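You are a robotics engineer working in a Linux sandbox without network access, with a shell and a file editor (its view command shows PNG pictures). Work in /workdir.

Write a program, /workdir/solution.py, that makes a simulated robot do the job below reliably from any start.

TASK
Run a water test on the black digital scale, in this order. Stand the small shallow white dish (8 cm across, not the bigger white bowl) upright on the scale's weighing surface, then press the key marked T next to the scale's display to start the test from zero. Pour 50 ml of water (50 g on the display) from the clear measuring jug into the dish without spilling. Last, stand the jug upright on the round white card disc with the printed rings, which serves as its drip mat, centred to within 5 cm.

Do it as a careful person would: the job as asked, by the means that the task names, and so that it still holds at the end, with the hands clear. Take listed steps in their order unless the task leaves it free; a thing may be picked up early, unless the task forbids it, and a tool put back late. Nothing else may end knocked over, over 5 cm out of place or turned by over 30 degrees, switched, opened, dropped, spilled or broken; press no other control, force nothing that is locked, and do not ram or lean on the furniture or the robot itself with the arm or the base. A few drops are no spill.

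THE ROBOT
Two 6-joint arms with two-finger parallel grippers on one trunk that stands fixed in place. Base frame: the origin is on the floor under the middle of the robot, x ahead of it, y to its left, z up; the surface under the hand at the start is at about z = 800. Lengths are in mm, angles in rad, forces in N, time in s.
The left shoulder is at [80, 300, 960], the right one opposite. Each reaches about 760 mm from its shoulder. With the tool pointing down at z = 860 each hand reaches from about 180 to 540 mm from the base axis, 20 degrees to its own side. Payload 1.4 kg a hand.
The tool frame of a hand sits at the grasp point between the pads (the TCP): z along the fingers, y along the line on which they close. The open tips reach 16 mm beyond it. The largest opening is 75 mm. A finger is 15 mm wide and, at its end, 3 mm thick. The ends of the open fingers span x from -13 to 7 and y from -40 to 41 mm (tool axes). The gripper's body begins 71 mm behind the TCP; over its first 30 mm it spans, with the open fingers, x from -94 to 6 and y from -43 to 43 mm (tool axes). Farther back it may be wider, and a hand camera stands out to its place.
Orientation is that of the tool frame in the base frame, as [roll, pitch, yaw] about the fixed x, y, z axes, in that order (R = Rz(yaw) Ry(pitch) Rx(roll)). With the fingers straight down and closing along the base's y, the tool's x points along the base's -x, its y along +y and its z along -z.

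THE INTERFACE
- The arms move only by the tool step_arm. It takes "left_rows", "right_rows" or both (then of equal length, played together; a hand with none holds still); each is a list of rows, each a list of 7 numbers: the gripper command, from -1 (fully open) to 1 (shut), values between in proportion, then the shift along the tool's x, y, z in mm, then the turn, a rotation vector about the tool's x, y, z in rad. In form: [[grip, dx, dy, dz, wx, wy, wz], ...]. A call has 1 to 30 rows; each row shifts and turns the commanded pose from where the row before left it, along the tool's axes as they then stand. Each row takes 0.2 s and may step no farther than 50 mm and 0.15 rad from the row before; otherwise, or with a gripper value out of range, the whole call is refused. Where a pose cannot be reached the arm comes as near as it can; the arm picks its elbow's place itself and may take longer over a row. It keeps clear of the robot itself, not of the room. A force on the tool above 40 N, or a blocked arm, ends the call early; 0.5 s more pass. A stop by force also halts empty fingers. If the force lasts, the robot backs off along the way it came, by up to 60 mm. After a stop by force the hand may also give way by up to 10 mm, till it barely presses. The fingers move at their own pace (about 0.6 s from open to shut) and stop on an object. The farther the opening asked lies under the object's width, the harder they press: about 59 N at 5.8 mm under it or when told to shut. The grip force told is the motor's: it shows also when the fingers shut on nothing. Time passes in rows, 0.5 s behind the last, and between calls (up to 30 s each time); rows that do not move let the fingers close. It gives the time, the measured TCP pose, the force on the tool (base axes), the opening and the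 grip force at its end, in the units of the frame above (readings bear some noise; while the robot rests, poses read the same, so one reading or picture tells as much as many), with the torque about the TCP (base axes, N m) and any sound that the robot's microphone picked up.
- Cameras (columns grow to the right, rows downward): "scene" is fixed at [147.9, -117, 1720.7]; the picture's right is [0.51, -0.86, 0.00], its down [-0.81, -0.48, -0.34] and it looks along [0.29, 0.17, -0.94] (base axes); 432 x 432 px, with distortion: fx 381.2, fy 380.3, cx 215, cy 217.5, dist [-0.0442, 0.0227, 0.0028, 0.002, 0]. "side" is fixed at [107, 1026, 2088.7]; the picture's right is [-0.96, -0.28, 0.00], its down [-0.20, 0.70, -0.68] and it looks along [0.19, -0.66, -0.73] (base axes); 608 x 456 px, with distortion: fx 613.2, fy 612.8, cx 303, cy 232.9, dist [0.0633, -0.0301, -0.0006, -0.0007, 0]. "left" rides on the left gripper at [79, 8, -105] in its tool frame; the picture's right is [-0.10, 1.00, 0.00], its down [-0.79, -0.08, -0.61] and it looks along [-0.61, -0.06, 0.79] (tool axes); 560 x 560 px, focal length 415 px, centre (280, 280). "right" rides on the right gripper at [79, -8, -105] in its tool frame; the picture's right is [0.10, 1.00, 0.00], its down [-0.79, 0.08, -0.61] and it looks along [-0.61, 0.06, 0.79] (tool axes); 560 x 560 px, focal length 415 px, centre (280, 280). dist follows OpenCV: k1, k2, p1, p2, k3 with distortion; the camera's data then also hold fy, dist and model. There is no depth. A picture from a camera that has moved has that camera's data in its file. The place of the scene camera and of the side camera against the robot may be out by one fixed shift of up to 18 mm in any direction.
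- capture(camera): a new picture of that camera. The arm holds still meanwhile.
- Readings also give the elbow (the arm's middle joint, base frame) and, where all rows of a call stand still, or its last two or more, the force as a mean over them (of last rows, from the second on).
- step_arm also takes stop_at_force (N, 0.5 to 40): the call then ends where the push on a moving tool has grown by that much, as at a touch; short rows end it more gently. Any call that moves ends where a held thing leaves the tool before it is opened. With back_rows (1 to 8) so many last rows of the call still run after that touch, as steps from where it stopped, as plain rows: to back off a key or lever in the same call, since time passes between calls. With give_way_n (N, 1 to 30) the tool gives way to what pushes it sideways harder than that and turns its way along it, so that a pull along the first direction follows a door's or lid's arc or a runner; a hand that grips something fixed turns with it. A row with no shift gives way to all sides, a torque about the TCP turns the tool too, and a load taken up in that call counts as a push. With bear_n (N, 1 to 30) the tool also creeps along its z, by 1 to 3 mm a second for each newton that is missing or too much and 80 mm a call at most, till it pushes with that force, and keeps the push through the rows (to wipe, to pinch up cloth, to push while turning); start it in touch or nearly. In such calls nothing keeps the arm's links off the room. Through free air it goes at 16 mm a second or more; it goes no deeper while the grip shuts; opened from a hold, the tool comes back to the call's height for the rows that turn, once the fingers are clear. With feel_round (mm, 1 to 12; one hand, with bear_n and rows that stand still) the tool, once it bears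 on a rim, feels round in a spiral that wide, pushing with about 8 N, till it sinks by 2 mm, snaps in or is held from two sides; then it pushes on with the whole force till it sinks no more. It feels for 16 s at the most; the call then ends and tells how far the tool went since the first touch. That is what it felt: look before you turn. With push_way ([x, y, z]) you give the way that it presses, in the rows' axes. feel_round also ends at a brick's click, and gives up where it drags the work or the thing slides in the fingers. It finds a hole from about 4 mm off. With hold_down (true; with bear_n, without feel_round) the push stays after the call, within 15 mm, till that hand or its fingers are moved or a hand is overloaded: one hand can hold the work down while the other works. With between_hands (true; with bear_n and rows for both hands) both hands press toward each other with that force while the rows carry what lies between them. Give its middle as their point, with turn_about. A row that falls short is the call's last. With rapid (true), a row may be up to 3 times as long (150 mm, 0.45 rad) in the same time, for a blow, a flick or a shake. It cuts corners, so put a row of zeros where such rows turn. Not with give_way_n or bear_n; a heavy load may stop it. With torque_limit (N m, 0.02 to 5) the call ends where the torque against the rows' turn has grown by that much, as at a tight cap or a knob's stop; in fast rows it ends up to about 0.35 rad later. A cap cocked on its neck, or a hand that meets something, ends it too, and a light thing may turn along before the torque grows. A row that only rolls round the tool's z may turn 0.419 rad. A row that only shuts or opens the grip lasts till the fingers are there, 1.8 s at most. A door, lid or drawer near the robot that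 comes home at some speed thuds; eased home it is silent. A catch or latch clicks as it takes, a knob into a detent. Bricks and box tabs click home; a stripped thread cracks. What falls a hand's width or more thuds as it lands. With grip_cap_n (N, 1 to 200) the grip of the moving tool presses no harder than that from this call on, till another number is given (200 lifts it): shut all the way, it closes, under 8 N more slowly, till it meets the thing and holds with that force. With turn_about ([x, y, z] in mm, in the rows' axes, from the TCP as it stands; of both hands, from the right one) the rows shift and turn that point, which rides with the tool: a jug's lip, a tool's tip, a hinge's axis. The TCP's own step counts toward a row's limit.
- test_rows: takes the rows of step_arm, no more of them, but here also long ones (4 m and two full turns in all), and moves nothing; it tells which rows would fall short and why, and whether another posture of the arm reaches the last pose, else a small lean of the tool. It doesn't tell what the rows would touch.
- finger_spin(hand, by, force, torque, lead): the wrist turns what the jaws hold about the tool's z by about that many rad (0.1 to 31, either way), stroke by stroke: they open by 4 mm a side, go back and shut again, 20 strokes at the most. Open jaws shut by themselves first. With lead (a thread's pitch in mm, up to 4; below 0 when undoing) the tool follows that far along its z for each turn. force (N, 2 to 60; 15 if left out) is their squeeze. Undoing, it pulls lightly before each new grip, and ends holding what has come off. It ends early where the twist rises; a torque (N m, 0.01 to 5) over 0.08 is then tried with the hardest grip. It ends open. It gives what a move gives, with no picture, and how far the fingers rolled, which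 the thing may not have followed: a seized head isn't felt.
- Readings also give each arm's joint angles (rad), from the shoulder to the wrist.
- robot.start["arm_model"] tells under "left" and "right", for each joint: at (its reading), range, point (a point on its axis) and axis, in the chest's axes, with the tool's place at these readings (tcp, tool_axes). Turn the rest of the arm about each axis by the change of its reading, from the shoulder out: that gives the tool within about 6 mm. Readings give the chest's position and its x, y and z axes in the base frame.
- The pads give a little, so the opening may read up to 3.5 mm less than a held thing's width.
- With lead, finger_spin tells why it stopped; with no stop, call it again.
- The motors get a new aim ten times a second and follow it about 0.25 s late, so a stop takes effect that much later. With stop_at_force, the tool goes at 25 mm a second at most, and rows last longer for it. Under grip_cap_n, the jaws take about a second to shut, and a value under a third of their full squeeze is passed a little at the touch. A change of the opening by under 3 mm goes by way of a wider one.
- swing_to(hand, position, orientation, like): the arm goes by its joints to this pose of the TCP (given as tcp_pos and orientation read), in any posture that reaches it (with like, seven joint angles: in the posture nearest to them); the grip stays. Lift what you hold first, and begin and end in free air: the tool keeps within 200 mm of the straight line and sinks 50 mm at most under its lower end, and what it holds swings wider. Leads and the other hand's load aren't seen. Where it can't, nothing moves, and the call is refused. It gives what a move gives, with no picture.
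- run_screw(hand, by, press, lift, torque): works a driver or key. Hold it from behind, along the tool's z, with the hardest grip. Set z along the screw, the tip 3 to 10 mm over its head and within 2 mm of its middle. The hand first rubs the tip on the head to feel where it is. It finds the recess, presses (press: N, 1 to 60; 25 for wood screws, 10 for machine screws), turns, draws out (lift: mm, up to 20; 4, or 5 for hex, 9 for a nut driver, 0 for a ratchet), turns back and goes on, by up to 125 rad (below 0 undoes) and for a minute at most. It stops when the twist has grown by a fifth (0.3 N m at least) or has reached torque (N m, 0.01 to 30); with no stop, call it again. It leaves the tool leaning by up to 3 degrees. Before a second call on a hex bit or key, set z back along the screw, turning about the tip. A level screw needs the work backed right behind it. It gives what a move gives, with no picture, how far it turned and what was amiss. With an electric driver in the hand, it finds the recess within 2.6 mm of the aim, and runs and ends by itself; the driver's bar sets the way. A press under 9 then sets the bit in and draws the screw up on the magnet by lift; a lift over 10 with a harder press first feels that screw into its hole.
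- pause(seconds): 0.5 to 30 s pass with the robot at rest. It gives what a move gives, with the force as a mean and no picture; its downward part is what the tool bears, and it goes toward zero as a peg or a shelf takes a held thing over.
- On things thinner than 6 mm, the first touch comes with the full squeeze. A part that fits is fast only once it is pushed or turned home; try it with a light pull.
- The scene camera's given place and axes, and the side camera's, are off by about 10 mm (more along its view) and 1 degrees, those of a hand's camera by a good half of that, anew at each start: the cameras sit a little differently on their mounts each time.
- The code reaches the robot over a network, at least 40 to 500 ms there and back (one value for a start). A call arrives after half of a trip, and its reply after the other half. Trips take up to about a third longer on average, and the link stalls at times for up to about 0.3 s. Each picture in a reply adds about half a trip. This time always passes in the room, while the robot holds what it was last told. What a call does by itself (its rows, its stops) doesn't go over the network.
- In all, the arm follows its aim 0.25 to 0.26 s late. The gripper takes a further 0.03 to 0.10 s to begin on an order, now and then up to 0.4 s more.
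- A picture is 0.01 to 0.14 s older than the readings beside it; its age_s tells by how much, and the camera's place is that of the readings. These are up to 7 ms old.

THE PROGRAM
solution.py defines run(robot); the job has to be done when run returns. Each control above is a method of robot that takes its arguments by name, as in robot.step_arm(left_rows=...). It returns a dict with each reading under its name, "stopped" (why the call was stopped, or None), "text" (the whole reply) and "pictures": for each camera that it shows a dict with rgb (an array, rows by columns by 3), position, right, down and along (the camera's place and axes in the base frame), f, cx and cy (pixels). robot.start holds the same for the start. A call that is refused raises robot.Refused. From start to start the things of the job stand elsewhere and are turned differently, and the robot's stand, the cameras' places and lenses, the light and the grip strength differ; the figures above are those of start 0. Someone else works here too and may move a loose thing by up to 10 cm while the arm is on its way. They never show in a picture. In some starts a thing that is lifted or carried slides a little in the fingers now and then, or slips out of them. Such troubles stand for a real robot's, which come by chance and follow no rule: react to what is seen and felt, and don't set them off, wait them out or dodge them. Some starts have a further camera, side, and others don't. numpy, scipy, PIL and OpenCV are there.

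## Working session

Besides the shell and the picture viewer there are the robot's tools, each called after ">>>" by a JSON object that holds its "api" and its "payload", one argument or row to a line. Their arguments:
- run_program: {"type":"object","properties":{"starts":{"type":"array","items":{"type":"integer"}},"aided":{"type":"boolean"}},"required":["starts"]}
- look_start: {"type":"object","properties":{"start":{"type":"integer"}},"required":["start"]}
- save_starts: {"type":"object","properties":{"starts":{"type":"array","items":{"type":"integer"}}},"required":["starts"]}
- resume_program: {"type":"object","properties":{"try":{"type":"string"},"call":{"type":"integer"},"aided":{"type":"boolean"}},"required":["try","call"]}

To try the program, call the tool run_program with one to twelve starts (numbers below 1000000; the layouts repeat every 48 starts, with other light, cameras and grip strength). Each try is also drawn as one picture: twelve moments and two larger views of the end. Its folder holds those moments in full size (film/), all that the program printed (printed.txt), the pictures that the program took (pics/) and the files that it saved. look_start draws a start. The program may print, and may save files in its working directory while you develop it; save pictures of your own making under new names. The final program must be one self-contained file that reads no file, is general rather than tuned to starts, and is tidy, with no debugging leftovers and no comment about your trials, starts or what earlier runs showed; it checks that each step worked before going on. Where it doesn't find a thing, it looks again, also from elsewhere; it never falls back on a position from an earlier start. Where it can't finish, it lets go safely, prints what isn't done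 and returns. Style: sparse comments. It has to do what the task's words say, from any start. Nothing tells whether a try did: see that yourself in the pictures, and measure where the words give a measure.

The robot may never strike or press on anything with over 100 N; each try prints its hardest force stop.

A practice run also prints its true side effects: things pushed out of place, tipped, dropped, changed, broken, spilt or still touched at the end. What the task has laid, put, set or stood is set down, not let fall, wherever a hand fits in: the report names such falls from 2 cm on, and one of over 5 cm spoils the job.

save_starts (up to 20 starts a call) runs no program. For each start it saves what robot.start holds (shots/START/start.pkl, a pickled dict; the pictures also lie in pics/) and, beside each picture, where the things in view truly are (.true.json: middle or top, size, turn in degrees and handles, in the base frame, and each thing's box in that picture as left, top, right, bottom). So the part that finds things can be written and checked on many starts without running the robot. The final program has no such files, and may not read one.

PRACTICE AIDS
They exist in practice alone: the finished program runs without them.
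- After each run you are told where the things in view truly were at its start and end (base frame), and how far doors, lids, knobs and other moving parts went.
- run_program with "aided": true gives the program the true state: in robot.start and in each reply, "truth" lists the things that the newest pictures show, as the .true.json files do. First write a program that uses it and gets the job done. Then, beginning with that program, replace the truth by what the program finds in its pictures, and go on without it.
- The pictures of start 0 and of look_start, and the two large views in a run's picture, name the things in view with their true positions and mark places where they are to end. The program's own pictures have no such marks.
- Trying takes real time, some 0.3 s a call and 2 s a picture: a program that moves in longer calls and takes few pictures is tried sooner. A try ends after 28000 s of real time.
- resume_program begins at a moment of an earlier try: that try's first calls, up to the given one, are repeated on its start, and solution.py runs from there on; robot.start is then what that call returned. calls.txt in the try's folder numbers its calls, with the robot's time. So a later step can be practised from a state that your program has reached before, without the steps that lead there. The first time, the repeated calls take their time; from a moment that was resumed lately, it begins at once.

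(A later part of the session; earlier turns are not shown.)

```bash
cd /workdir; cat dev/parts/f_robot.py
```

```text
# ---------------------------------------------------------------- looking, moving, gripping

PARK = np.array([0, -45, 108, 78, 0, 0.0])
SURVEY = [(300, 290, 1060, 0, 78, 0), (330, 250, 1070, -35, 70, -85), (380, 270, 1060, -5, 62, -25),
          (470, 230, 1060, -25, 55, 10), (400, 150, 1050, -55, 62, -20), (430, 150, 1050, 0, 62, 100),
          (330, 170, 1060, -25, 72, 65)]  # x, y, z, azimuth, down, roll of the left hand
ARMS_APART = 150.0


def best(scores, what):
    if np.max(scores) == -np.inf:
        raise Failure("there is no room to " + what)
    return np.argmax(scores)


def merit(room, clearance, least=5.0):
    """Rates ways by their room to the joint limits and their clearance."""
    return np.where((room > 1) & (clearance > least), np.minimum(room, 10) + np.minimum(clearance, 30) / 3, -np.inf)


class Worker:
    """The skills that the job is built from."""

    def __init__(self, robot):
        self.robot = robot
        self.arms = {hand: Arm(robot, hand) for hand in SIDE}
        self.left, self.right = self.arms.values()
        self.things = self.scale, self.dish, self.disc, self.jug = Scale(), Dish(), Disc(), Jug()
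        self.bench = Bench(self.things)

    def other(self, arm):
        return self.right if arm is self.left else self.left

    def apart(self, arm, points):
        other = self.other(arm)
        taken = other.skeleton(np.array([other.aim, *other.planned])).reshape(-1, 3)
        return cKDTree(taken).query(points)[0].min(-1)

    def clearance(self, arm, poses, skip=(), opening=None):
        centres, radii = arm.spheres(poses, opening)
        gaps = np.minimum(self.bench.distance(centres, skip), centres[..., Z] - TABLE + 8) - radii
        return np.minimum(gaps.min(-1), self.apart(arm, arm.skeleton(poses)) - ARMS_APART)

    def travel(self, arm, goal):
        """Moves the empty hand by the lowest way that keeps clear."""
        routes = [arm.sweep(arm.aim, goal)]
        for height in (950, 1000, 1040, 1080):
            stops = [arm.raised(pose, max(height, pose[2, 3])) for pose in (arm.aim, goal)]
            routes.append(arm.sweep(arm.aim, *stops, goal))
        routes.append(arm.sweep(arm.aim, stops[0], forward(arm.shoulder, PARK), stops[1], goal))
        ends = self.clearance(arm, np.array([arm.aim, goal]))
        margins = []
        for route in routes:
            away = norm(origin(route)[:, None] - origin(np.array([arm.aim, goal])), axis=-1)
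            needed = np.minimum((ends - 3 + 0.15 * away).min(1), 35)
            margins.append(min(np.min(self.clearance(arm, route) - needed), 0))
        arm.follow(routes[np.argmax(margins)])

    def park(self, arm):
        arm.opening = FULL_GAP
        if np.abs(arm.solve(arm.aim) - PARK).max() > 3:
            self.travel(arm, forward(arm.shoulder, PARK))

    def level(self, thing):
        def height(x, y):
            if thing is not self.dish:
                return TABLE
            on_scale = self.scale.outline(apply(inv(self.scale.pose), np.stack([x, y, 0 * x], -1))) < 0
            return TABLE + self.scale.height * on_scale
        return height

    def survey(self, calibrate=False):
        """Looks the whole bench over with all cameras and finds the things that are not held."""
        views, arms = [], [arm for arm in self.arms.values() if not arm.held]
        for arm in arms if not calibrate else ():
            self.park(arm)
        for arm in arms:
            side = SIDE[arm.hand]
            for x, y, z, azimuth, down, roll in SURVEY:
                pose = shift(x, y * side, z) @ pointing(azimuth * side, down, roll * side)
                if self.apart(arm, arm.skeleton(pose)) > ARMS_APART:
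                    arm.follow(arm.sweep(arm.aim, pose))
                    views.append(arm.look())
            arm.follow(arm.sweep(arm.aim, forward(arm.shoulder, PARK)))
        if calibrate:
            calibration = Calibration(self.arms)
            for view in views:
                calibration.add(view)
            for hand, arm in self.arms.items():
                calibration.tips[hand] = fingertip_pixels([view for view in views if view.arm is arm])
            calibration.fit()
        overview = View(self.robot.capture(camera="scene")["pictures"]["scene"])
        for thing in self.things:
            if not any(arm.held is thing for arm in self.arms.values()):
                self.find(thing, views, overview)
        self.bench.map(views + [overview])

    def find(self, thing, views, overview):
        whole, level = ((550, 0), (320, 520)), self.level(thing)
        hint, hint_score = thing.search([overview], *whole, level)
        pose, score = thing.search(views, origin(hint), (56, 56), level)
        if score < thing.least:
            pose, score = thing.search(views, *whole, level)
        if thing.pose is None or max(score, hint_score) >= thing.least:
            thing.pose = hint if score < min(thing.least, hint_score) else pose

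    def viewpoints(self, arm, points, distance, skip):
        """Free hand poses whose camera takes in the points, with their ratings."""
        target = (points.min(0) + points.max(0)) / 2
        azimuth, down, roll, stretch, row = grid(range(-75, 76, 15), range(35, 90, 10), range(-105, 106, 35),
                                                 (0.85, 1, 1.2, 1.5, 1.9, 2.4), (0.25, 0.38))
        poses = pointing(heading(target - arm.shoulder) + azimuth, down, roll)
        rays = np.column_stack([0 * row, -row, 1 + 0 * row]) * (distance * stretch)[:, None]
        poses[:, :3, 3] = target - apply(poses @ arm.mount, rays[:, None])[:, 0]
        free = finger_mask(arm.mount, FULL_GAP, arm.view.lens, arm.view.free.shape)
        free = cv2.erode(free, np.ones((31, 31), np.uint8), borderValue=0)
        shown = sample(free, arm.view.lens(apply(inv(poses @ arm.mount), points))).mean(-1)
        keep = (arm.room(poses) > 2) & (shown > 0.6)
        poses, shown, stretch = poses[keep], shown[keep], stretch[keep]
        eyes = origin(poses @ arm.mount)
        sight = np.linspace(eyes, target, 10, axis=1)[:, 1:-2]
        hidden = np.minimum(self.bench.distance(sight, skip).min(1), self.apart(arm, sight) - 60) < 20
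        elevation = np.degrees(np.arcsin((eyes - target)[:, Z] / norm(eyes - target, axis=1)))
        rating = (merit(arm.room(poses), self.clearance(arm, poses), 20) / 10 + 12 * shown - 3 * stretch - 4 * hidden
                  - np.abs(elevation - 52) / 12 - np.abs(arm.solve(poses) - arm.joints).max(1) / 150)
        return poses, rating

    def inspect(self, arm, thing, count):
        """Pictures of a thing from `count` sides, taken from above the height of the jug."""
        points, views = apply(thing.pose, thing.hull()), []
        arm.opening = FULL_GAP
        for _ in range(count):
            poses, rating = self.viewpoints(arm, points, 270 + 0.6 * thing.height, [thing])
            lowest = np.min(arm.spheres(poses)[0][..., Z], axis=1)
            rating -= np.clip(TABLE + self.jug.height + 30 - lowest, 0, None) / 8
            for view in views:
                rating += np.minimum(norm(origin(poses @ arm.mount) - origin(view.camera), axis=1), 220) / 50
            self.travel(arm, poses[best(rating, "look at the " + thing.name)])
            views.append(arm.look())
        return views

    def spot(self, thing, views, reach=128):
        """Updates a thing's pose if the pictures show it near where it was."""
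        pose, score = thing.search(views, origin(thing.pose), (reach, reach), self.level(thing))
        if score >= thing.least:
            thing.pose = pose
        return score >= thing.least

    def locate(self, arm, thing, count=1):
        """Finds a thing afresh from close by; if it is not near, anywhere on the bench."""
        for _ in range(5):
            last, views = origin(thing.pose), self.inspect(arm, thing, count)
            if self.spot(thing, views):
                if norm(origin(thing.pose) - last) < 40:
                    return views
            elif count < 3:
                count = 3
            else:
                self.survey()
        raise Failure(f"the {thing.name} cannot be found")

    def confirm(self, arm, thing, expected, tolerance):
        """Checks from where the hand is that a thing has stayed; returns its pose as seen."""
        pose, score = thing.refine([arm.look(rest=0)], expected, thing.slides)
        if score < 0.8 * thing.least or norm(origin(pose) - origin(expected)) > tolerance:
            raise Failure(f"the {thing.name} is not where it was")
        return pose

    def approach(self, grip):
        """Tool poses in the thing's frame: two places to look from, then the grip."""
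        if np.all(grip[..., 2, 2] < -0.5):
            return [grip @ shift(z=-125), grip @ shift(z=-55), grip]
        return [shift(y=-70, z=100) @ grip @ turn(Y, 25), shift(y=-45) @ grip, grip]

    def rate_grip(self, arm, thing, poses, grips):
        tools = np.stack([poses @ stage for stage in (*self.approach(grips), shift(z=22) @ grips)])
        skip = [thing, self.scale if thing is self.dish else self.disc]
        return merit(arm.room(tools).min(0), self.clearance(arm, tools, skip, thing.opening).min(0))

    def grasp(self, arm, thing, grip, watcher):
        """Closes in by stages, and backs out if the watcher's camera misses the thing at any of them."""
        far, near, _ = self.approach(grip)
        arm.opening = thing.opening
        self.travel(arm, thing.pose @ far)
        if watcher is not arm:
            arm.planned = [thing.pose @ near, thing.pose @ grip]
            self.inspect(watcher, thing, 1)
            arm.planned = []
        way_back, seen = [], thing.pose
        try:
            for stage in (far, between(far, near, 0.5), near, between(near, grip, 0.5), grip):
                if way_back:
                    arm.line(thing.pose @ stage, pace=12)
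                way_back.insert(0, arm.aim)
                if watcher is not arm:
                    seen = self.confirm(watcher, thing, seen, 16 if stage is far else 9)
                elif stage is not grip:
                    thing.pose = self.confirm(arm, thing, thing.pose, 16)
        except Failure:
            arm.line(*way_back, pace=15)
            raise
        arm.settle()
        arm.held, arm.grip, arm.taken_from = thing, grip, thing.pose
        arm.set_opening(0, 7, grip_cap_n=thing.squeeze)
        self.check_grip(arm)
        if watcher is not arm:
            self.park(watcher)
        arm.weight_at = apply(inv(grip), thing.weight_at)
        arm.hold(5, weight=thing.weight)

    def check_grip(self, arm):
        if not 1.5 < arm.gap < 20:
            raise Failure(f"the {arm.held.name} is not in the hand")

    def measure_grip(self, arm, view):
        """Finds how the held thing truly hangs in the hand."""
        thing = arm.held
        pose, score = thing.fit([view], arm.pose @ inv(arm.grip), origin(arm.grip), np.array(thing.play))
        if score > thing.least:
            arm.grip = inv(pose) @ arm.pose

    def carry(self, arm, goal):
        """Takes the held thing to a pose, no higher than it has to go."""
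        thing, routes = arm.held, []
        ends = [arm.aim @ inv(arm.grip), goal]
        for height in TABLE + np.array([20, 32, 50, 75, 110, 175]):
            stops = [shift(z=max(height - end[2, 3], 0)) @ end for end in ends]
            poses = straight(stops, 15)
            clearance = min(self.bench.distance(apply(poses, thing.hull()), [thing]).min(),
                            self.clearance(arm, poses @ arm.grip, [thing]).min())
            routes.append((min(clearance, 12) + 10 * min(arm.room(poses @ arm.grip).min(), 0), stops))
        stops = max(routes, key=lambda route: route[0])[1]
        arm.follow(np.concatenate([straight([ends[0], stops[0]], 6), straight(stops, 13),
                                   straight([stops[1], goal], 6)]) @ arm.grip)
        self.check_grip(arm)

    def set_down(self, arm, spot):
        self.carry(arm, shift(z=14) @ spot)
        arm.settle(2, 2)
        arm.line(shift(z=-2) @ spot @ arm.grip, pace=4)
        arm.hold(5, weight=0)
        self.release(arm, spot)

    def release(self, arm, spot):
        far, near, _ = self.approach(arm.grip)
        thing, frame = arm.held, arm.aim @ inv(arm.grip)
        thing.pose, arm.held, arm.weight = spot, None, 0.0
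        arm.set_opening(thing.opening, 5, grip_cap_n=200)
        arm.follow(np.concatenate([straight([arm.aim, frame @ near], 10), straight([frame @ near, frame @ far], 25)]))
```

```bash
cd /workdir; cat dev/parts/g_job.py
```

```text
# ---------------------------------------------------------------- the job

TARGET = 50  # g
HANDLE_GRIP = shift(Jug.HANDLE, -3, 84) @ pointing(90, 14)
TILTS = np.array([0, 15, 30, 42, 52, 62])
GRAMS_A_DEGREE = 20
STEPS = {"prepare": "finding the things", "place_dish": "standing the dish on the scale", "tare": "pressing T",
         "pour": "pouring 50 g", "stand_jug": "standing the jug on its mat"}


def pouring_pose(spot, azimuth, tilt):
    """Jug pose with the spout toward `azimuth`; the lip is over `spot` from 40 degrees of tilt on."""
    pose = turn(Z, np.asarray(azimuth) + 180) @ shift(55 * np.clip(1 - tilt / 40, 0, 1)) @ turn(Y, -tilt)
    pose = shift(*np.moveaxis(spot, -1, 0)) @ pose @ shift(*-Jug.LIP)
    pose[..., 2, 3] += spot[..., 2] + 13 - apply(pose, (-Jug.foot, 0, 0))[..., 2]
    return pose


def draining_time(head, grams):
    """Seconds till so many grams have run out. `head` grams stand above the lip, which acts as a weir."""
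    return 63 * (max(head - grams, 0.01) ** -0.5 - max(head, 1) ** -0.5) if grams > 0 else 0.0


class Job(Worker):
    def __init__(self, robot):
        super().__init__(robot)
        self.display = None
        self.grams, self.dry_tilt, self.cycles = 0, 40, []
        self.steps = list(STEPS)

    def prepare(self):
        for arm in self.arms.values():
            if arm is self.left and arm.joints[0] > 5:
                arm.follow(arm.sweep(arm.aim, forward(arm.shoulder, arm.joints * [0, 1, 1, 1, 1, 0])))
            arm.line(*[arm.raised(arm.aim, z) for z in np.linspace(arm.aim[2, 3], 1040, 7)[1:]])
            arm.follow(arm.sweep(arm.aim, forward(arm.shoulder, PARK)))
        self.survey(calibrate=True)

    # dish

    def plan_pour(self, centre):
        """Rating, lip position and spout direction for pouring into a dish standing at `centre`."""
        arm = self.right
        azimuth, short = grid(heading(centre - arm.shoulder) + np.arange(35, 91, 5), range(0, 17, 4))
        spots = centre + apply(turn(Z, azimuth), (1, 0, 0)) * (9 - short[:, None])
        tools = np.stack([pouring_pose(spots, azimuth, tilt) @ HANDLE_GRIP for tilt in TILTS])
        rating = np.minimum(arm.room(tools).min(0), 10) - short / 2 - np.abs(azimuth - 80) / 30
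        return max(zip(rating, spots, azimuth), key=lambda plan: plan[0])

    def dish_spot(self):
        """The pan's middle, or as near to it as the right arm can pour."""
        spots = apply(self.scale.pose @ shift(*Scale.PAN), grid(*[range(-27, 28, 9)] * 2, [0]).T)
        middle = apply(self.scale.pose, Scale.PAN)
        return max(spots, key=lambda spot: self.plan_pour(spot)[0] - norm(spot - middle) / 4)

    def dish_on_pan(self):
        return np.abs(apply(inv(self.scale.pose), origin(self.dish.pose)) - Scale.PAN).max() < 36

    def dish_landing(self, spot):
        """Dish pose at the spot, leaning back on its foot no more than the arm's reach demands."""
        arm = self.left
        yaw, lean = grid(range(-15, 16, 15), range(0, 33, 2))
        poses = shift(*spot) @ turn(Z, heading(spot - arm.shoulder) + yaw)
        poses = poses @ shift(-Dish.foot) @ turn(Y, -lean) @ shift(Dish.foot)
        return poses[np.argmax(10 * np.minimum(arm.room(shift(z=22) @ poses @ arm.grip), 2) - lean - np.abs(yaw) / 15)]

    def place_dish(self):
        arm = self.left
        for _ in range(3):
            self.locate(arm, self.dish)
            if self.dish_on_pan():
                return
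            if self.grams:
                raise Failure("the dish has left the pan with water in it")
            dish = origin(self.dish.pose)
            down, yaw = grid(range(76, 50, -6), range(-60, 61, 15))
            grips = shift(-38, 0, 25) @ pointing(0, down, 90)
            poses = shift(*dish) @ turn(Z, heading(dish - arm.shoulder) + yaw)
            choice = best(self.rate_grip(arm, self.dish, poses, grips) + down / 2 - np.abs(yaw) / 20, "take the dish")
            self.dish.pose, spot = poses[choice], self.dish_spot()
            self.grasp(arm, self.dish, grips[choice], arm)
            self.carry(arm, shift(z=18) @ self.dish_landing(spot))
            self.measure_grip(arm, arm.look())
            self.set_down(arm, self.dish_landing(spot))
        raise Failure("the dish does not stay on the pan")

    # display

    def watch(self, *others):
        """Points the left camera at the display, the dish and any other points."""
        arm = self.left
        window = apply(self.scale.pose, Scale.WINDOW[::4, 0])
        arm.opening = FULL_GAP
        points = np.vstack([window, apply(self.dish.pose, Dish.RIM[::8, 0]), *others])
        poses, rating = self.viewpoints(arm, points, 330 if others else 260, self.things)
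        sight = origin(poses @ arm.mount) - window.mean(0)
        rating += np.minimum(sight[:, Z] / norm(sight, axis=1) ** 2 * 4000, 10)
        pixels = arm.view.lens(apply(inv(poses @ arm.mount), window))
        rating[np.any((pixels < 20) | (pixels > [540, 200]), (1, 2))] -= 20
        self.travel(arm, poses[best(rating, "watch the display")])
        view = arm.look()
        self.display, score = self.scale.search([view], origin(self.scale.pose), (16, 16), self.level(self.scale))
        if score < self.scale.least:
            self.locate(arm, self.scale, 2)
            raise Failure("the scale is not where it was")
        return view

    def weigh(self, low=0, high=999):
        for _ in range(4):
            view = self.left.look(0)
            self.display = self.scale.refine([view], self.display, self.scale.slides, [(0.7, 0.3)])[0]
            grams = self.scale.read(view, self.display)
            if grams is not None and low <= grams <= high:
                return grams
        raise Failure("the display cannot be read")

    def tare(self):
        arm = self.left
        self.watch()
        for depth in (9, 12, 15):
            self.scale.pose = self.display
            key = apply(self.scale.pose, Scale.KEY)
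            azimuth, down = grid(heading(key - arm.shoulder) + np.arange(-30, 31, 10), range(70, 35, -8))
            touches = shift(*key) @ pointing(azimuth, down) @ shift(z=-TIP)
            arm.opening = 0
            rating = merit(arm.room(shift(z=60) @ touches), self.clearance(arm, touches, [self.scale]))
            touch = touches[best(rating + down / 8, "reach the T key")]
            self.travel(arm, shift(z=60) @ touch)
            arm.line(shift(z=9) @ touch, pace=12)
            arm.settle()
            for height in range(3, -depth - 1, -3):
                arm.line(shift(z=height) @ touch)
                if "click" in arm.reply["text"]:
                    break
            arm.line(shift(z=60) @ touch, pace=15)
            self.watch()
            if min(abs(self.weigh()) for _ in range(2)) == 0:
                return
        raise Failure("the display does not go to zero")

    # jug

    def resting_places(self):
        """Jug poses on free wood from which the handle can be taken, with their ratings."""
        arm = self.right
        x, y, yaw = grid(range(400, 681, 20), range(-420, -59, 20), range(-110, -49, 15))
        spots = shift(x, y, TABLE)
        spots = spots @ turn(Z, heading(origin(spots) - arm.shoulder) + yaw)
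        spots = spots[(x > self.bench.front + 75) & (arm.room(spots @ HANDLE_GRIP) > 2)]
        gaps = self.bench.distance(apply(spots, self.jug.hull() * [1, 1, 0]), [self.jug]).min(1)
        spots, gaps = spots[gaps > 10], gaps[gaps > 10]
        detour = norm(origin(spots) - origin(self.scale.pose), axis=1)
        return spots, self.rate_grip(arm, self.jug, spots, HANDLE_GRIP) + np.minimum(gaps, 30) / 5 - detour / 60

    def shift_jug(self, spots, rating):
        """Carries the jug by its rim to the best of the spots, or turns it part of the way."""
        arm, start = self.right, self.jug.pose
        rating = rating - norm(origin(spots) - origin(start), axis=1) / 40
        spots, rating = (values[np.argsort(-rating)[:80]] for values in (spots, rating))
        around, facing, down = grid([*range(45, 140, 15), *range(-135, -40, 15)], (90, -90), (80, 70, 60))
        grips = turn(Z, around) @ shift(Jug.radius - 2, 0, 128) @ pointing(facing, down)
        taking = self.rate_grip(arm, self.jug, start, grips) + down / 10
        grips, taking = grips[taking > -np.inf], taking[taking > -np.inf]
        best(np.r_[taking, -np.inf], "take the jug by its rim")
        yaw = heading(start[:3, 0])
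        for share in (1, 0.6, 0.3):
            turns = np.add.outer([0, 360, -360], wrap(heading(spots[:, :3, 0]) - yaw)).ravel() * share
            goals = shift(*np.tile(origin(spots), (3, 1)).T) @ turn(Z, yaw + turns)
            total = np.tile(rating, 3)[:, None] + taking - np.abs(turns)[:, None] / 40
            for part in np.linspace(0, 1, 7):
                way = shift(*(origin(start) + (origin(goals) - origin(start)) * part + [0, 0, 25]).T)
                total[arm.room((way @ turn(Z, yaw + turns * part))[:, None] @ grips) < 3] = -np.inf
            total[np.abs(turns) > 178] = -np.inf
            order = np.argsort(-total, axis=None)[:300]
            goal, grip = np.unravel_index(order, total.shape)
            total = total[goal, grip] + self.rate_grip(arm, self.jug, goals[goal], grips[grip])
            if total.max() > -np.inf:
                break
        choice = best(total, "move the jug")
        self.grasp(arm, self.jug, grips[grip[choice]], self.left)
        self.set_down(arm, goals[goal[choice]])

    def take_jug(self):
        """Takes the jug by its handle, first standing it where that can be done."""
        arm = self.right
        for _ in range(4):
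            self.park(self.left)
            self.locate(arm, self.jug, 2)
            if self.rate_grip(arm, self.jug, self.jug.pose, HANDLE_GRIP) > 9:
                return self.grasp(arm, self.jug, HANDLE_GRIP, self.left)
            self.shift_jug(*self.resting_places())
        raise Failure("the jug's handle stays out of reach")

    def pour(self):
        arm = self.right
        if not arm.held:
            self.take_jug()
        _, spot, azimuth = self.plan_pour(origin(self.dish.pose))
        self.carry(arm, pouring_pose(spot, azimuth, 0))
        arm.planned = [pouring_pose(spot, azimuth, tilt) @ arm.grip for tilt in TILTS]
        view = self.watch(apply(pouring_pose(spot, azimuth, 40), self.jug.hull()[12::2]))
        arm.planned = []
        if not self.spot(self.dish, [view], 40) or not self.dish_on_pan():
            self.steps[:0] = ["place_dish"] if self.grams else ["place_dish", "tare"]
            raise Failure("the dish is no longer where it was put")
        _, spot, azimuth = self.plan_pour(origin(self.dish.pose))

        def tip(*tilts):
            arm.follow([pouring_pose(spot, azimuth, tilt) @ arm.grip for tilt in tilts])

        for tilts in (range(0, 21, 2), range(22, 39, 2)):
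            self.measure_grip(arm, self.left.look(0))
            tip(*tilts)
            arm.settle(2, 2)
        self.measure_grip(arm, self.left.look(0))
        try:
            self.grams = self.weigh(self.grams - 3, self.grams + 60)
            for _ in range(3):
                if self.grams < TARGET - 2:
                    self.dose(tip)
                    arm.hold(8)
                    self.grams = int(np.median([self.weigh(self.grams - 3) for _ in range(3)]))
        finally:
            if arm.gap > 1.5:
                tip(*np.arange(self.dry_tilt - 4, 0, -2), 0)

    def dose(self, tip):
        """Keeps a steady stream going, since a trickle scatters, and tips the jug back in time."""
        arm, tilt, start = self.right, self.dry_tilt, self.grams
        pace = 1.0 if start < 25 else 0.5
        tip(tilt - 2, tilt - 1, tilt)
        while self.grams < start + 2:
            tilt, clock = tilt + pace, arm.reply["clock"]
            if tilt > TILTS[-1] + 4:
                raise Failure("no water reaches the dish")
            tip(tilt)
            self.cycles.append(arm.reply["clock"] - clock)
            self.grams = self.weigh(start - 2, start + 40)
        period = max(0.6 * (np.median(self.cycles) - 0.7), 0.1)  # s from picture to picture
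        lag, needed = 0.7 + period, 1 + int(np.ceil(0.8 / period))
        head, readings = 22 * pace, [self.grams]
        for _ in range(300):
            self.dry_tilt, missing = tilt - 3, TARGET - self.grams
            wait = draining_time(head, missing) - lag
            if wait < period:
                return tip(*[tilt] * round(max(wait, 0) / 0.2), tilt - 3, tilt - 6)
            wanted = min(missing + 16, 40)
            if draining_time(wanted, missing) < lag + 1 + 2 * period:
                wanted = missing + 8
            if len(readings) >= needed and head < wanted - 7 and tilt < TILTS[-1] + 4:
                tilt += (wanted - head) / GRAMS_A_DEGREE
                tip(tilt)
                head, readings = wanted, []
            last, self.grams = self.grams, self.weigh(self.grams - 2, self.grams + 40)
            head, readings = head - (self.grams - last), readings[2 - 2 * needed:] + [self.grams]
            if len(readings) >= needed:
                rate = max(np.polyfit(period * np.arange(len(readings)), readings, 1)[0], 0)
                head = 10 * rate ** (2 / 3) - (readings[-1] - readings[0]) / 2
        raise Failure("the jug gives no more water")

    def disc_places(self):
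        """Jug poses on the disc that can be reached with the handle held, with their ratings."""
        arm, disc = self.right, origin(self.disc.pose)
        outward = heading(disc - arm.shoulder)
        off, yaw = grid((0, -10, 10, -20, 20, -30), range(-150, -39, 10))
        spots = shift(*disc) @ turn(Z, outward) @ shift(off, 0, self.disc.height) @ turn(Z, yaw)
        gaps = self.bench.distance(apply(spots, self.jug.hull()), [self.jug, self.disc]).min(1)
        return spots, self.rate_grip(arm, self.jug, spots, HANDLE_GRIP) + np.minimum(gaps, 12) - np.abs(off) / 2

    def stand_jug(self):
        arm = self.right
        if not arm.held:
            self.take_jug()
        self.spot(self.disc, self.inspect(self.left, self.disc, 1))
        self.park(self.left)
        spots, rating = self.disc_places()
        self.set_down(arm, spots[best(rating, "stand the jug on the disc")])
        views = self.locate(arm, self.jug, 2)
        if not self.glimpse_disc(views) and not self.glimpse_disc(self.inspect(arm, self.jug, 4)):
            self.survey()
        if norm((origin(self.jug.pose) - origin(self.disc.pose))[:2]) > 40:
            raise Failure("the jug is not on the disc")

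    def glimpse_disc(self, views):
        pose, score = max(map(self.disc.glimpse, views), key=lambda match: match[1])
        if score > 0.42 and norm(origin(pose) - origin(self.disc.pose)) > 25:
            self.disc.pose = pose
        return score > 0.42

    def let_go(self):
        """Sets down whatever a hand still holds and opens it."""
        for arm in self.arms.values():
            arm.planned = []
        for arm in self.arms.values():
            if arm.held and arm.gap > 1.5:
                if arm.held is self.jug and arm.grip[2, 2] > -0.5:
                    self.park(self.left)
                    spots, rating = self.resting_places()
                    self.set_down(arm, spots[np.argmax(rating)])
                else:
                    self.set_down(arm, arm.taken_from)
            elif arm.held:
                self.release(arm, shift(*origin(arm.held.pose)[:2], TABLE))

    def work(self):
        self.let_go()
        while self.steps:
            getattr(self, self.steps[0])()
            self.steps.pop(0)

    def withdraw(self):
        self.let_go()
        for arm in self.arms.values():
            self.park(arm)


def run(robot):
    job = Job(robot)
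    for stage, tries in ((job.work, 10), (job.withdraw, 3)):
        for _ in range(tries):
            try:
                stage()
                break
            except (Failure, robot.Refused) as trouble:
                print(trouble)
    if abs(job.grams - TARGET) > 4 and "pour" not in job.steps:
        job.steps.append("pour")
    print(f"the display shows {job.grams} g")
    print("not done: " + ", ".join(STEPS[step] for step in job.steps) if job.steps else "done")
```

```bash
cd /workdir; cat dev/parts/c_view.py dev/parts/e_bench.py
```

```text
# ---------------------------------------------------------------- pictures

FINGERTIPS = np.array([[4.0, 40.0, TIP], [4.0, -40.0, TIP]])


def sample(image, pixels):
    """Image values at pixel places of any shape; 0 outside."""
    flat = pixels.reshape(-1, 2).astype(np.float32)
    padded = np.resize(flat, (-(-len(flat) // 512), 512, 2))
    values = cv2.remap(image, padded, None, cv2.INTER_LINEAR)
    return values.reshape(-1, *image.shape[2:])[:len(flat)].reshape(*pixels.shape[:-1], *image.shape[2:])


def sheet(pose, half_x, half_y, step):
    """Points of a flat patch, laid out as a picture with x up and y to the left."""
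    xs, ys = (np.arange(half - step / 2, -half, -step) for half in (half_x, half_y))
    return apply(pose, grid(xs, ys, [0]).T).reshape(len(xs), len(ys), 3)


def finger_mask(mount, gap, project, shape):
    """1 where the hand's own fingers do not hide the picture."""
    mask = np.ones(shape, np.uint8)
    for part in hand_parts(gap):
        pixels = project(apply(inv(mount), part))
        cv2.fillConvexPoly(mask, cv2.convexHull(pixels.astype(np.int32)), 0)
    return cv2.erode(mask, np.ones((25, 25), np.uint8), borderValue=1)


class View:
    """A picture with the place of its camera."""

    def __init__(self, picture, arm=None):
        self.rgb, self.arm = np.asarray(picture["rgb"], np.float32), arm
        self.focal = np.array([picture["f"], picture.get("fy", picture["f"])])
        self.centre = np.array([picture["cx"], picture["cy"]])
        self.distortion = picture.get("dist")
        self.given = camera_pose(*(picture[name] for name in ("position", "right", "down", "along")))
        self.free = np.ones(self.rgb.shape[:2], np.uint8)
        if arm:
            self.joints = arm.joints - arm.offset
            self.free = finger_mask(arm.mount, arm.gap, self.lens, self.free.shape)
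        self.slopes = {}

    @property
    def camera(self):
        if not self.arm:
            return self.given
        return forward(self.arm.shoulder, self.joints + self.arm.offset) @ self.arm.mount

    def lens(self, local):
        flat = local[..., :2] / np.maximum(local[..., 2:], 1.0)
        if self.distortion is not None:
            k1, k2, p1, p2, k3 = self.distortion
            x, y = flat[..., :1], flat[..., 1:]
            r = np.minimum(x * x + y * y, 1.0)
            flat = flat * (1 + r * (k1 + r * (k2 + r * k3))) + np.concatenate(
                [2 * p1 * x * y + p2 * (r + 2 * x * x), 2 * p2 * x * y + p1 * (r + 2 * y * y)], -1)
        return np.clip(flat * self.focal + self.centre, -5000, 5000)

    def project(self, points):
        return self.lens(apply(inv(self.camera), points))

    def colours(self, points):
        """Colours at points in the room, and whether the picture shows them."""
        pixels = self.project(points)
        return sample(self.rgb, pixels), sample(self.free, pixels) > 0

    def slope(self, mix, blur):
        """Gradient of a mix of the log colours, squashed so that any clear edge is near 1."""
        if (mix, blur) not in self.slopes:
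            image = np.log(cv2.GaussianBlur(self.rgb, (0, 0), blur) + 12) @ np.float32(mix)
            slope = np.dstack(np.gradient(image)[::-1]) * np.float32(2.5 * blur)
            self.slopes[mix, blur] = slope / (norm(slope, axis=-1, keepdims=True) + np.float32(0.08))
        return self.slopes[mix, blur]


def wooden(colours):
    red, green, blue = np.moveaxis(colours, -1, 0)
    return (red > 1.22 * blue) & (red > green) & (green > blue) & (red > 50)


def bare_wood(view, points):
    """Which points of a sheet show the bench's own colour in this view."""
    colours, shown = view.colours(points)
    if view.arm:
        shown &= norm(points - origin(view.camera), axis=-1) < 700
    typical = shown & wooden(colours)
    if not typical.any():
        return typical
    logs = np.log(cv2.GaussianBlur(colours, (0, 0), 0.7) + 8)
    red, green, blue = np.moveaxis(logs - np.median(logs[typical], axis=0), -1, 0)
    return shown & (np.abs(red - blue - 0.04) < 0.22) & (np.abs(red + blue - 2 * green) < 0.12) & (red > -0.8)


def fingertip_pixels(views):
    """Where the tips of the open fingers show; they are what stays dark in all the pictures."""
    image = np.percentile([view.rgb.mean(-1) for view in views], 75, axis=0)
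    dark = (image < 0.55 * np.median(image[:180])).astype(np.uint8)
    labels = cv2.connectedComponents(cv2.morphologyEx(dark, cv2.MORPH_OPEN, np.ones((3, 3), np.uint8))[:330])[1]
    tips = []
    for pad in apply(inv(nominal_mount(views[0].arm.hand)), FINGERTIPS * [1, 1.1, -0.6]):
        column, row = views[0].lens(pad).astype(int)
        window = labels[row - 15:row + 15, column - 25:column + 25]
        rows, columns = np.nonzero(labels == np.bincount(window[window > 0], minlength=1).argmax())
        tips.append((columns[rows < rows.min() + 6].mean(), rows.min()))
    return np.array(tips)


class Calibration:
    """Finds the joint offsets and camera mounts that make the bench's grain agree in all views."""

    AREA = sheet(shift(550, 0, TABLE), 320, 520, 1.0)
    SPREAD = np.tile([0.5, 0.3, 0.4, 2.5, 2.5, 2.5, 4, 4, 8, 0.4, 0.4, 0.4, 1.5, 1.5, 1.5], 2)

    def __init__(self, arms):
        self.arms, self.values = arms, np.zeros(30)
        self.views, self.features, self.links, self.tips = [], [], [], {}

    def add(self, view):
        colours, shown = view.colours(self.AREA)
        near = norm(self.AREA - origin(view.camera), axis=-1) < 620
        mask = cv2.erode((shown & near & wooden(colours)).astype(np.uint8), np.ones((11, 11), np.uint8))
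        grain = np.log(colours.mean(-1) + 5)
        grain = np.clip(128 + 900 * (grain - cv2.GaussianBlur(grain, (0, 0), 8)), 0, 255)
        keys, codes = cv2.SIFT_create(contrastThreshold=0.008).detectAndCompute(grain.astype(np.uint8), mask)
        if len(keys) < 30:
            return
        points = sample(self.AREA, np.array([key.pt for key in keys]))
        rays = apply(inv(view.camera), points)
        rays /= rays[:, 2:]
        for index, (other_points, other_rays, other_codes) in enumerate(self.features):
            pairs = np.array([(m.queryIdx, m.trainIdx) for m, second in
                              cv2.BFMatcher().knnMatch(codes, other_codes, k=2)
                              if m.distance < 0.8 * second.distance], int).reshape(-1, 2)
            pairs = pairs[norm(points[pairs[:, 0]] - other_points[pairs[:, 1]], axis=1) < 110]
            if len(pairs) < 14:
                continue
            agree = cv2.findHomography(points[pairs[:, 0], :2], other_points[pairs[:, 1], :2], cv2.RANSAC, 1.2)[1]
            pairs = pairs[np.flatnonzero(agree)]
            if len(pairs) >= 14:
                pairs = pairs[np.linspace(0, len(pairs) - 1, min(len(pairs), 30)).astype(int)]
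                self.links += [(len(self.views), index, *rays[a], *other_rays[b]) for a, b in pairs]
        self.views.append(view)
        self.features.append((points, rays, codes))

    def fit(self):
        """Updates the arms; returns the typical disagreement that is left, in pixels."""
        links = np.array(self.links)
        ends = [(links[:, 0].astype(int), links[:, 2:5]), (links[:, 1].astype(int), links[:, 5:8])]
        joints = np.array([view.joints for view in self.views])
        is_left = np.array([view.arm.hand == "left" for view in self.views])[:, None, None]

        def geometries(values):
            return [true_geometry(hand, part) for hand, part in zip(SIDE, values.reshape(2, -1))]

        def misses(values):
            cameras = np.where(is_left, *(forward(shoulder, joints + offset) @ mount
                                          for shoulder, offset, mount in geometries(values)))
            result = []
            for (a, ray), (b, other_ray) in (ends, ends[::-1]):
                way = np.einsum("nij,nj->ni", cameras[a, :3, :3], ray)
                point = origin(cameras[a]) + way * ((TABLE - cameras[a, 2, 3]) / way[:, 2])[:, None]
                local = np.einsum("nji,nj->ni", cameras[b, :3, :3], point - origin(cameras[b]))
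                result.append((local[:, :2] / local[:, 2:] - other_ray[:, :2]) * self.views[0].focal)
            return np.vstack(result)

        def residuals(values, weight):
            tips = [self.views[0].lens(apply(inv(mount), FINGERTIPS)) - self.tips[hand]
                    for hand, (_, _, mount) in zip(SIDE, geometries(values))]
            return np.r_[(misses(values) * weight).ravel(), 2 * np.arcsinh(np.ravel(tips) / 2), values / self.SPREAD]

        for reach in (30, 10, 3, 1.5, 1.5):
            weight = 0.2 / np.hypot(1, norm(misses(self.values), axis=1, keepdims=True) / reach)
            self.values = least_squares(residuals, self.values, args=(weight,), x_scale=self.SPREAD, max_nfev=4).x
        for hand, part in zip(SIDE, self.values.reshape(2, -1)):
            self.arms[hand].adopt(part)
        return np.median(norm(misses(self.values), axis=1))



# ---------------------------------------------------------------- bench

class Bench:
    """Where there is bare wood, and how far a point is from whatever stands about."""

    STEP = 4.0
    AREA = sheet(shift(550, 0, TABLE), 400, 640, STEP)

    def __init__(self, things):
        self.things = things
        self.bare = np.zeros(self.AREA.shape[:2], bool)
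        self.front = self.clutter = None

    def map(self, views):
        for view in views:
            self.bare |= bare_wood(view, self.AREA)
        middle = np.abs(self.AREA[0, :, Y]) < 350
        self.front = self.AREA[self.bare[:, middle].mean(1) > 0.6, 0, X].min()
        for thing in self.things:
            self.bare |= thing.outline(apply(inv(thing.pose), self.AREA)) < 20 + 0.25 * thing.height
        taken = np.uint8(~self.bare & (self.AREA[..., X] > self.front + 20))
        taken = cv2.morphologyEx(taken, cv2.MORPH_OPEN, np.ones((3, 3), np.uint8))
        inside, outside = (cv2.distanceTransform(mask, cv2.DIST_L2, 5) for mask in (taken, 1 - taken))
        self.clutter = (outside - inside) * self.STEP

    def distance(self, points, skip=()):
        """Unknown things are taken to be low, except far out to the left, where tall ones stand."""
        beside = sample(self.clutter, (self.AREA[0, 0, 1::-1] - points[..., 1::-1]) / self.STEP)
        above = points[..., Z] - TABLE
        nearest = np.minimum(prism(beside, above - 55), prism(np.maximum(beside, 390 - points[..., Y]), above - 280))
        for thing in self.things:
            if thing not in skip:
                nearest = np.minimum(nearest, thing.distance(points))
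        return nearest
```

```bash
cd /workdir; cat dev/parts/d_things.py
```

```text
# ---------------------------------------------------------------- things
# An edge is three points: one on it, one further along it, and one on the side that is higher
# in the thing's colour mix.

PALE = (-0.7, 0.0, 1.0)
BRIGHT = (0.5, 0.5, 0.0)
DIGITS = (  # 0 to 9 in the display's typeface, as 22 rows of 16 bits
    "000003c00ff01ff83c383c3c381c781c781e781e781e781e781e781e781c381c381c3c3c1e780ff007e00000",
    "0000000007c00fc03fc039c021c001c001c001c001c001c001c001c001c001c001c001c003fc3ffe3ffe0000",
    "000007c01ff83ffc3c3c381c001c001c003c007c00f801f003e007c00f001e003c003c007ffc7ffe7ffc0000",
    "000003801ff03ff83c7c783c003c003c003c00f803e003e003f8003c001c001e781e783c3e7c3ff80ff00000",
    "0000000000f801f801f803f803f807380e380e381c38383838387078707e7fff7fff00380038003800380000",
    "00001fc03ffc3ff83c0038003800380039e03ff83ffc3c3c001e001e001e001e301e783c3c7c1ff80ff00000",
    "000003800ff01ff83e3c3c183800780078007bf07ff87e7c783c781e781e781e381e3c3c1e7c1ff807f00000",
    "00007fc07ffc7ffc003c003c0038007000f000e001e001c003c003800780078007000f000f000f000f000000",
    "000003801ff03ff83c3c783c781c383c383c1ff80ff01ff03c3c781c781e781e781e781e3c3c3ff80ff00000",
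    "000007c01ff03ff83c78783c781c781c781c781e783e3efe1ffe0f9c001c001c003c38383ef81ff00fe00000",
)
GLYPHS = [cv2.resize(np.float32(bits), (48, 66)) for bits in
          np.unpackbits(np.frombuffer(bytes.fromhex("".join(DIGITS)), np.uint8)).reshape(10, 22, 16)]


def polyline(points, inside):
    points = np.asarray(points, float)
    middles = (points[1:] + points[:-1]) / 2
    return np.stack([middles, points[1:], middles + inside(middles)], 1)


def ring(radius, z, sign=1, count=36):
    return polyline(circle(radius, z, np.linspace(0, 360, count + 1)), lambda p: p * [-0.05 * sign, -0.05 * sign, 0])


def rectangle(x, half_x, half_y, z, sign, counts):
    edges = []
    for side in (1, -1):
        edges.append(polyline(np.linspace((side * half_x, -0.9 * half_y, z), (side * half_x, 0.9 * half_y, z),
                                          counts[0] + 1), lambda p: np.array([-side * sign, 0, 0])))
        edges.append(polyline(np.linspace((-0.9 * half_x, side * half_y, z), (0.9 * half_x, side * half_y, z),
                                          counts[1] + 1), lambda p: np.array([0, -side * sign, 0])))
    return np.vstack(edges) + [x, 0, 0]


def flanks(low, high, radii, eye, count, widen=1.0):
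    """The two outline edges of a cone, widened along y, as seen from `eye` (one a pose)."""
    low, high, stretch = np.array(low, float), np.array(high, float), np.array([1, widen, 1])
    length = norm(high - low)
    axis, sight = (high - low) / length, eye / stretch - low
    along = (sight @ axis)[:, None]
    distance = norm(sight - along * axis, axis=-1, keepdims=True) + 1e-6
    toward = (sight - along * axis) / distance
    cosine = np.clip((radii[0] + (radii[1] - radii[0]) * along / length) / distance, -1, 1)
    edges = []
    for side in (1, -1):
        out = cosine * toward + side * np.sqrt(1 - cosine ** 2) * np.cross(axis, toward)
        points = np.linspace(low + out * radii[0], high + out * radii[1], count + 1, axis=1)
        middles = (points[:, 1:] + points[:, :-1]) / 2
        edges.append(np.stack([middles, points[:, 1:], middles - out[:, None]], 2))
    return np.concatenate(edges, 1) * stretch


class Thing:
    """Something with a known outline. Its pose has the origin under its middle."""

    mix, turns = PALE, [0]
    name = height = radius = foot = least = None  # least: the score that counts as seen

    def __init__(self):
        self.pose = None

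    def edges(self, eye, detailed):
        raise NotImplementedError

    def outline(self, local):
        return norm(local[..., :2], axis=-1) - self.radius

    def distance(self, points):
        local = apply(inv(self.pose), points)
        return prism(self.outline(local), local[..., 2] - self.height)

    def hull(self):
        angles = np.arange(0, 360, 30)
        return np.vstack([circle(self.foot, 0, angles), circle(self.radius, self.height, angles)])

    def evidence(self, view, poses, blur_mm, detailed):
        """Summed edge response and the number of edge points in sight, for each pose."""
        camera = view.camera
        edges = self.edges(apply(inv(poses), origin(camera)), detailed)
        local = apply(inv(camera) @ poses, edges.reshape(*edges.shape[:-3], -1, 3))
        point, ahead, inside = np.moveaxis(view.lens(local).reshape(len(poses), -1, 3, 2), 2, 0)
        normal = (ahead - point)[..., ::-1] * [1, -1]
        normal *= (np.sign(np.sum(normal * (inside - point), -1)) / (norm(normal, axis=-1) + 1e-9))[..., None]
        pixels = blur_mm * view.focal[0] / np.median(norm(local[:, 0], axis=-1))
        slope = view.slope(self.mix, 2 ** (np.clip(round(2 * np.log2(pixels)), 0, 7) / 2))
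        shown = sample(view.free, point) > 0
        return np.sum(np.sum(sample(slope, point) * normal, -1) * shown, -1), shown.sum(-1), point.shape[1]

    def score(self, views, poses, blur_mm, detailed=True):
        total, shown, count = np.zeros(len(poses)), np.zeros(len(poses)), 1
        for view in views:
            pixels = view.project(apply(poses, (0, 0, self.height / 2)))
            near = np.flatnonzero(np.all(np.abs(pixels - view.centre) < view.centre + 80, -1))
            for part in np.array_split(near, len(near) // 4000 + 1) if len(near) else []:
                response, seen, count = self.evidence(view, poses[part], blur_mm, detailed)
                total[part] += response
                shown[part] += seen
        return total / np.maximum(shown, 0.7 * count)

    def refine(self, views, pose, moves, stages=((4, 4), (2, 2), (1, 1), (1, 0.3))):
        """Climbs the score; `moves(size)` gives the small motions that are allowed."""
        for blur_mm, size in stages:
            for _ in range(10):
                poses = pose @ moves(size)
                scores = self.score(views, poses, blur_mm)
                pose = poses[np.argmax(scores)]
                if np.argmax(scores) == 0:
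                    break
        return pose, (scores.max() + self.score(views, pose[None], 2.5, False)[0]) / 2

    def fit(self, views, pose, pivot, spread):
        """Like refine, for a thing that may also lean about `pivot`: samples ever closer to the best."""
        random, mean, cover = np.random.default_rng(0), np.zeros(6), np.eye(6)
        for blur_mm in (4, 4, 3, 3, 2, 2, 2, 1.4, 1.4, 1, 1, 1):
            steps = random.multivariate_normal(mean, cover, 240)
            poses = pose @ shift(*pivot) @ twist(steps * spread) @ shift(*-pivot)
            scores = self.score(views, poses, blur_mm)
            best = np.argsort(0.004 * np.sum(steps ** 2, 1) - scores)[:36]
            mean, cover = steps[best].mean(0), 0.7 * np.cov(steps[best].T) + 0.3 * cover
        return poses[best[0]], scores[best[0]]

    def slides(self, size):
        x, y, yaw = grid(*[(0, -size, size)] * 2, (0, -size, size) if len(self.turns) > 1 else (0,))
        return shift(x, y) @ turn(Z, 0.8 * yaw)

    def orient(self, views, pose):
        return pose

    def doubt(self, views, pose):
        return 0.0

    def search(self, views, centre, reach, level):
        """The best match within `reach` (x, y) of `centre`, standing at `level(x, y)`, and its score."""
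        x, y, yaw = grid(*(np.arange(-r, r + 1, 8) + c for r, c in zip(reach, centre)), self.turns)
        poses = shift(x, y, level(x, y)) @ turn(Z, yaw)
        scores, found = self.score(views, poses, 5, False), []
        for _ in range(4):
            pose = poses[np.argmax(scores)]
            scores[norm(origin(poses) - origin(pose), axis=-1) < 25] = -1
            pose, score = self.refine(views, self.orient(views, pose), self.slides)
            found.append((pose, score - self.doubt(views, pose)))
        return max(found, key=lambda match: match[1])


class Hub(Thing):
    """The disc's yellow middle, as it shows where the disc is taken for the dish's rim."""

    height = 29.0
    RING = ring(14, height, -1, 30)

    def edges(self, eye, detailed):
        return self.RING


class Dish(Thing):
    name, height, radius, foot, least = "dish", 30.0, 42.0, 26.0, 0.56
    weight, weight_at, opening, squeeze = 0.85, (0, 0, 12), 30.0, 20.0
    play = (5, 5, 5, 6, 6, 1)
    RIM = ring(radius, height - 1, count=48)

    def edges(self, eye, detailed):
        return self.RIM

    def doubt(self, views, pose):
        return max(Hub().score(views, pose[None], 2.5)[0] - 0.25, 0)


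class Disc(Thing):
    name, height, radius, foot, least = "disc", 2.0, 46.5, 46.5, 0.5
    RINGS = np.vstack([ring(radius, height), ring(15.5, height, -1, 30)])

    def edges(self, eye, detailed):
        return self.RINGS

    def glimpse(self, view):
        """Pose and score of the best match of the printed rings, which show even through the jug."""
        points = sheet(self.pose @ shift(z=self.height), 150, 150, 1.0)
        colours, shown = view.colours(points)
        blueness = cv2.GaussianBlur(np.log(colours + 12) @ np.float32([-1, 0, 1]), (0, 0), 1)
        blueness -= cv2.GaussianBlur(blueness, (0, 0), 4)
        radii = norm(sheet(shift(), 32, 32, 1.0), axis=-1)
        rings = np.float32(np.interp(radii, [10, 11.5, 14, 16.5, 25.5, 27.3, 29.5], [-5, -8, -9, 0, 0, 2, 0]))
        rings -= cv2.GaussianBlur(rings, (0, 0), 4)
        matches = cv2.matchTemplate(blueness / (np.abs(blueness) + 0.03), rings, cv2.TM_CCOEFF_NORMED)
        _, score, _, (column, row) = cv2.minMaxLoc(matches * shown[32:-31, 32:-31])
        return shift(*points[row:row + 64, column:column + 64].mean((0, 1))[:2], TABLE), score


class Scale(Thing):
    """The display is on the -x side."""

    name, height, least, mix, turns = "scale", 18.0, 0.58, BRIGHT, np.arange(0, 360, 10)
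    HALF = np.array([110.0, 84.0])
    PAN, KEY, DISPLAY = np.array([18.0, 0, 18]), np.array([-86.0, -55, 21]), np.array([-85.0, 0, 18])
    WINDOW = rectangle(DISPLAY[0], 12.25, 30.25, height, 1, (10, 6))
    BODY = np.vstack([WINDOW[::2], rectangle(0, *HALF, 12, -1, (5, 6))])

    def edges(self, eye, detailed):
        return self.WINDOW if detailed else self.BODY

    def outline(self, local):
        return prism(*np.moveaxis(np.abs(local[..., :2]) - self.HALF, -1, 0))

    def hull(self):
        return self.BODY[:, 0]

    def read(self, view, pose):
        """The grams on the display, or None."""
        green = view.colours(sheet(pose @ shift(*self.DISPLAY), 12, 30, 0.25))[0][..., 1] + 1
        ink = 1 - green / cv2.GaussianBlur(cv2.dilate(green, np.ones((25, 25))), (0, 0), 6)
        ink = np.pad(ink[4:-4, 4:-4], 12)
        matches = np.array([cv2.matchTemplate(ink, glyph, cv2.TM_CCOEFF_NORMED)[8:20].max(0) for glyph in GLYPHS])
        for count in (3, 2, 1):
            columns = np.round(65 + 47.6 * (np.arange(count) - (count - 1) / 2)).astype(int)
            scores = np.array([matches[:, column - 6:column + 7].max(1) for column in columns])
            if scores.max(1).min() > 0.78:
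                return int("".join(map(str, scores.argmax(1))))
        return None


class Jug(Thing):
    """The handle is on the +x side and the spout on the -x side."""

    name, height, radius, foot, least, mix = "jug", 145.5, 59.5, 50.5, 0.38, (-0.9, 0.0, 1.0)
    weight, weight_at, opening, squeeze = 6.0, (0, 0, 40), 36.0, 200.0
    play = (3, 3, 5, 3, 2.5, 1.5)
    HANDLE = 95.0
    LIP = np.array([-72.0, 0, 145])

    def edges(self, eye, detailed):
        angles = np.arange(0, 361, 6 if detailed else 15)
        spout = detailed * 12.5 * np.exp(-((angles - 180) / 17.0) ** 2)
        rim = polyline(circle(self.radius + spout, self.height, angles), lambda p: p * [-0.002, -0.002, -0.03])
        foot = polyline(circle(self.foot, 3.5, np.linspace(-70, 70, 13 if detailed else 7)),
                        lambda p: p * [-0.02, -0.02, 0])
        parts = [np.broadcast_to(rim, (len(eye), *rim.shape)),
                 apply(turn(Z, heading(eye)), foot.reshape(-1, 3)).reshape(len(eye), -1, 3, 3),
                 flanks((0, 0, 5), (0, 0, 140), (self.foot, self.radius), eye, 16 if detailed else 8)]
        if detailed:
            parts += [flanks((self.HANDLE, 0, 40), (self.HANDLE, 0, 122), (6.5, 6.5), eye, 10, 1.62),
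                      flanks((62, 0, 134), (86, 0, 133), (6.5, 6.5), eye, 5, 1.62)]
        return np.concatenate(parts, 1)

    def outline(self, local):
        along = local[..., 0] - np.clip(local[..., 0], -self.radius, self.HANDLE - 5)
        return np.minimum(super().outline(local), np.hypot(along, local[..., 1]) - 12)

    def hull(self):
        return np.vstack([super().hull(), self.LIP, (self.HANDLE + 7, 0, 35), (self.HANDLE + 7, 0, 138)])

    def slides(self, size):
        x, y, yaw = grid(*[(0, -size, size)] * 3)
        return shift(x, y) @ turn(Z, 0.8 * yaw)

    def orient(self, views, pose):
        poses = pose @ self.slides(2.5)[::3]
        pose = poses[np.argmax(self.score(views, poses, 2.5, False))]
        poses = pose @ turn(Z, np.arange(0, 360, 2.5))
        return poses[np.argmax(self.score(views, poses, 2.5))]
```

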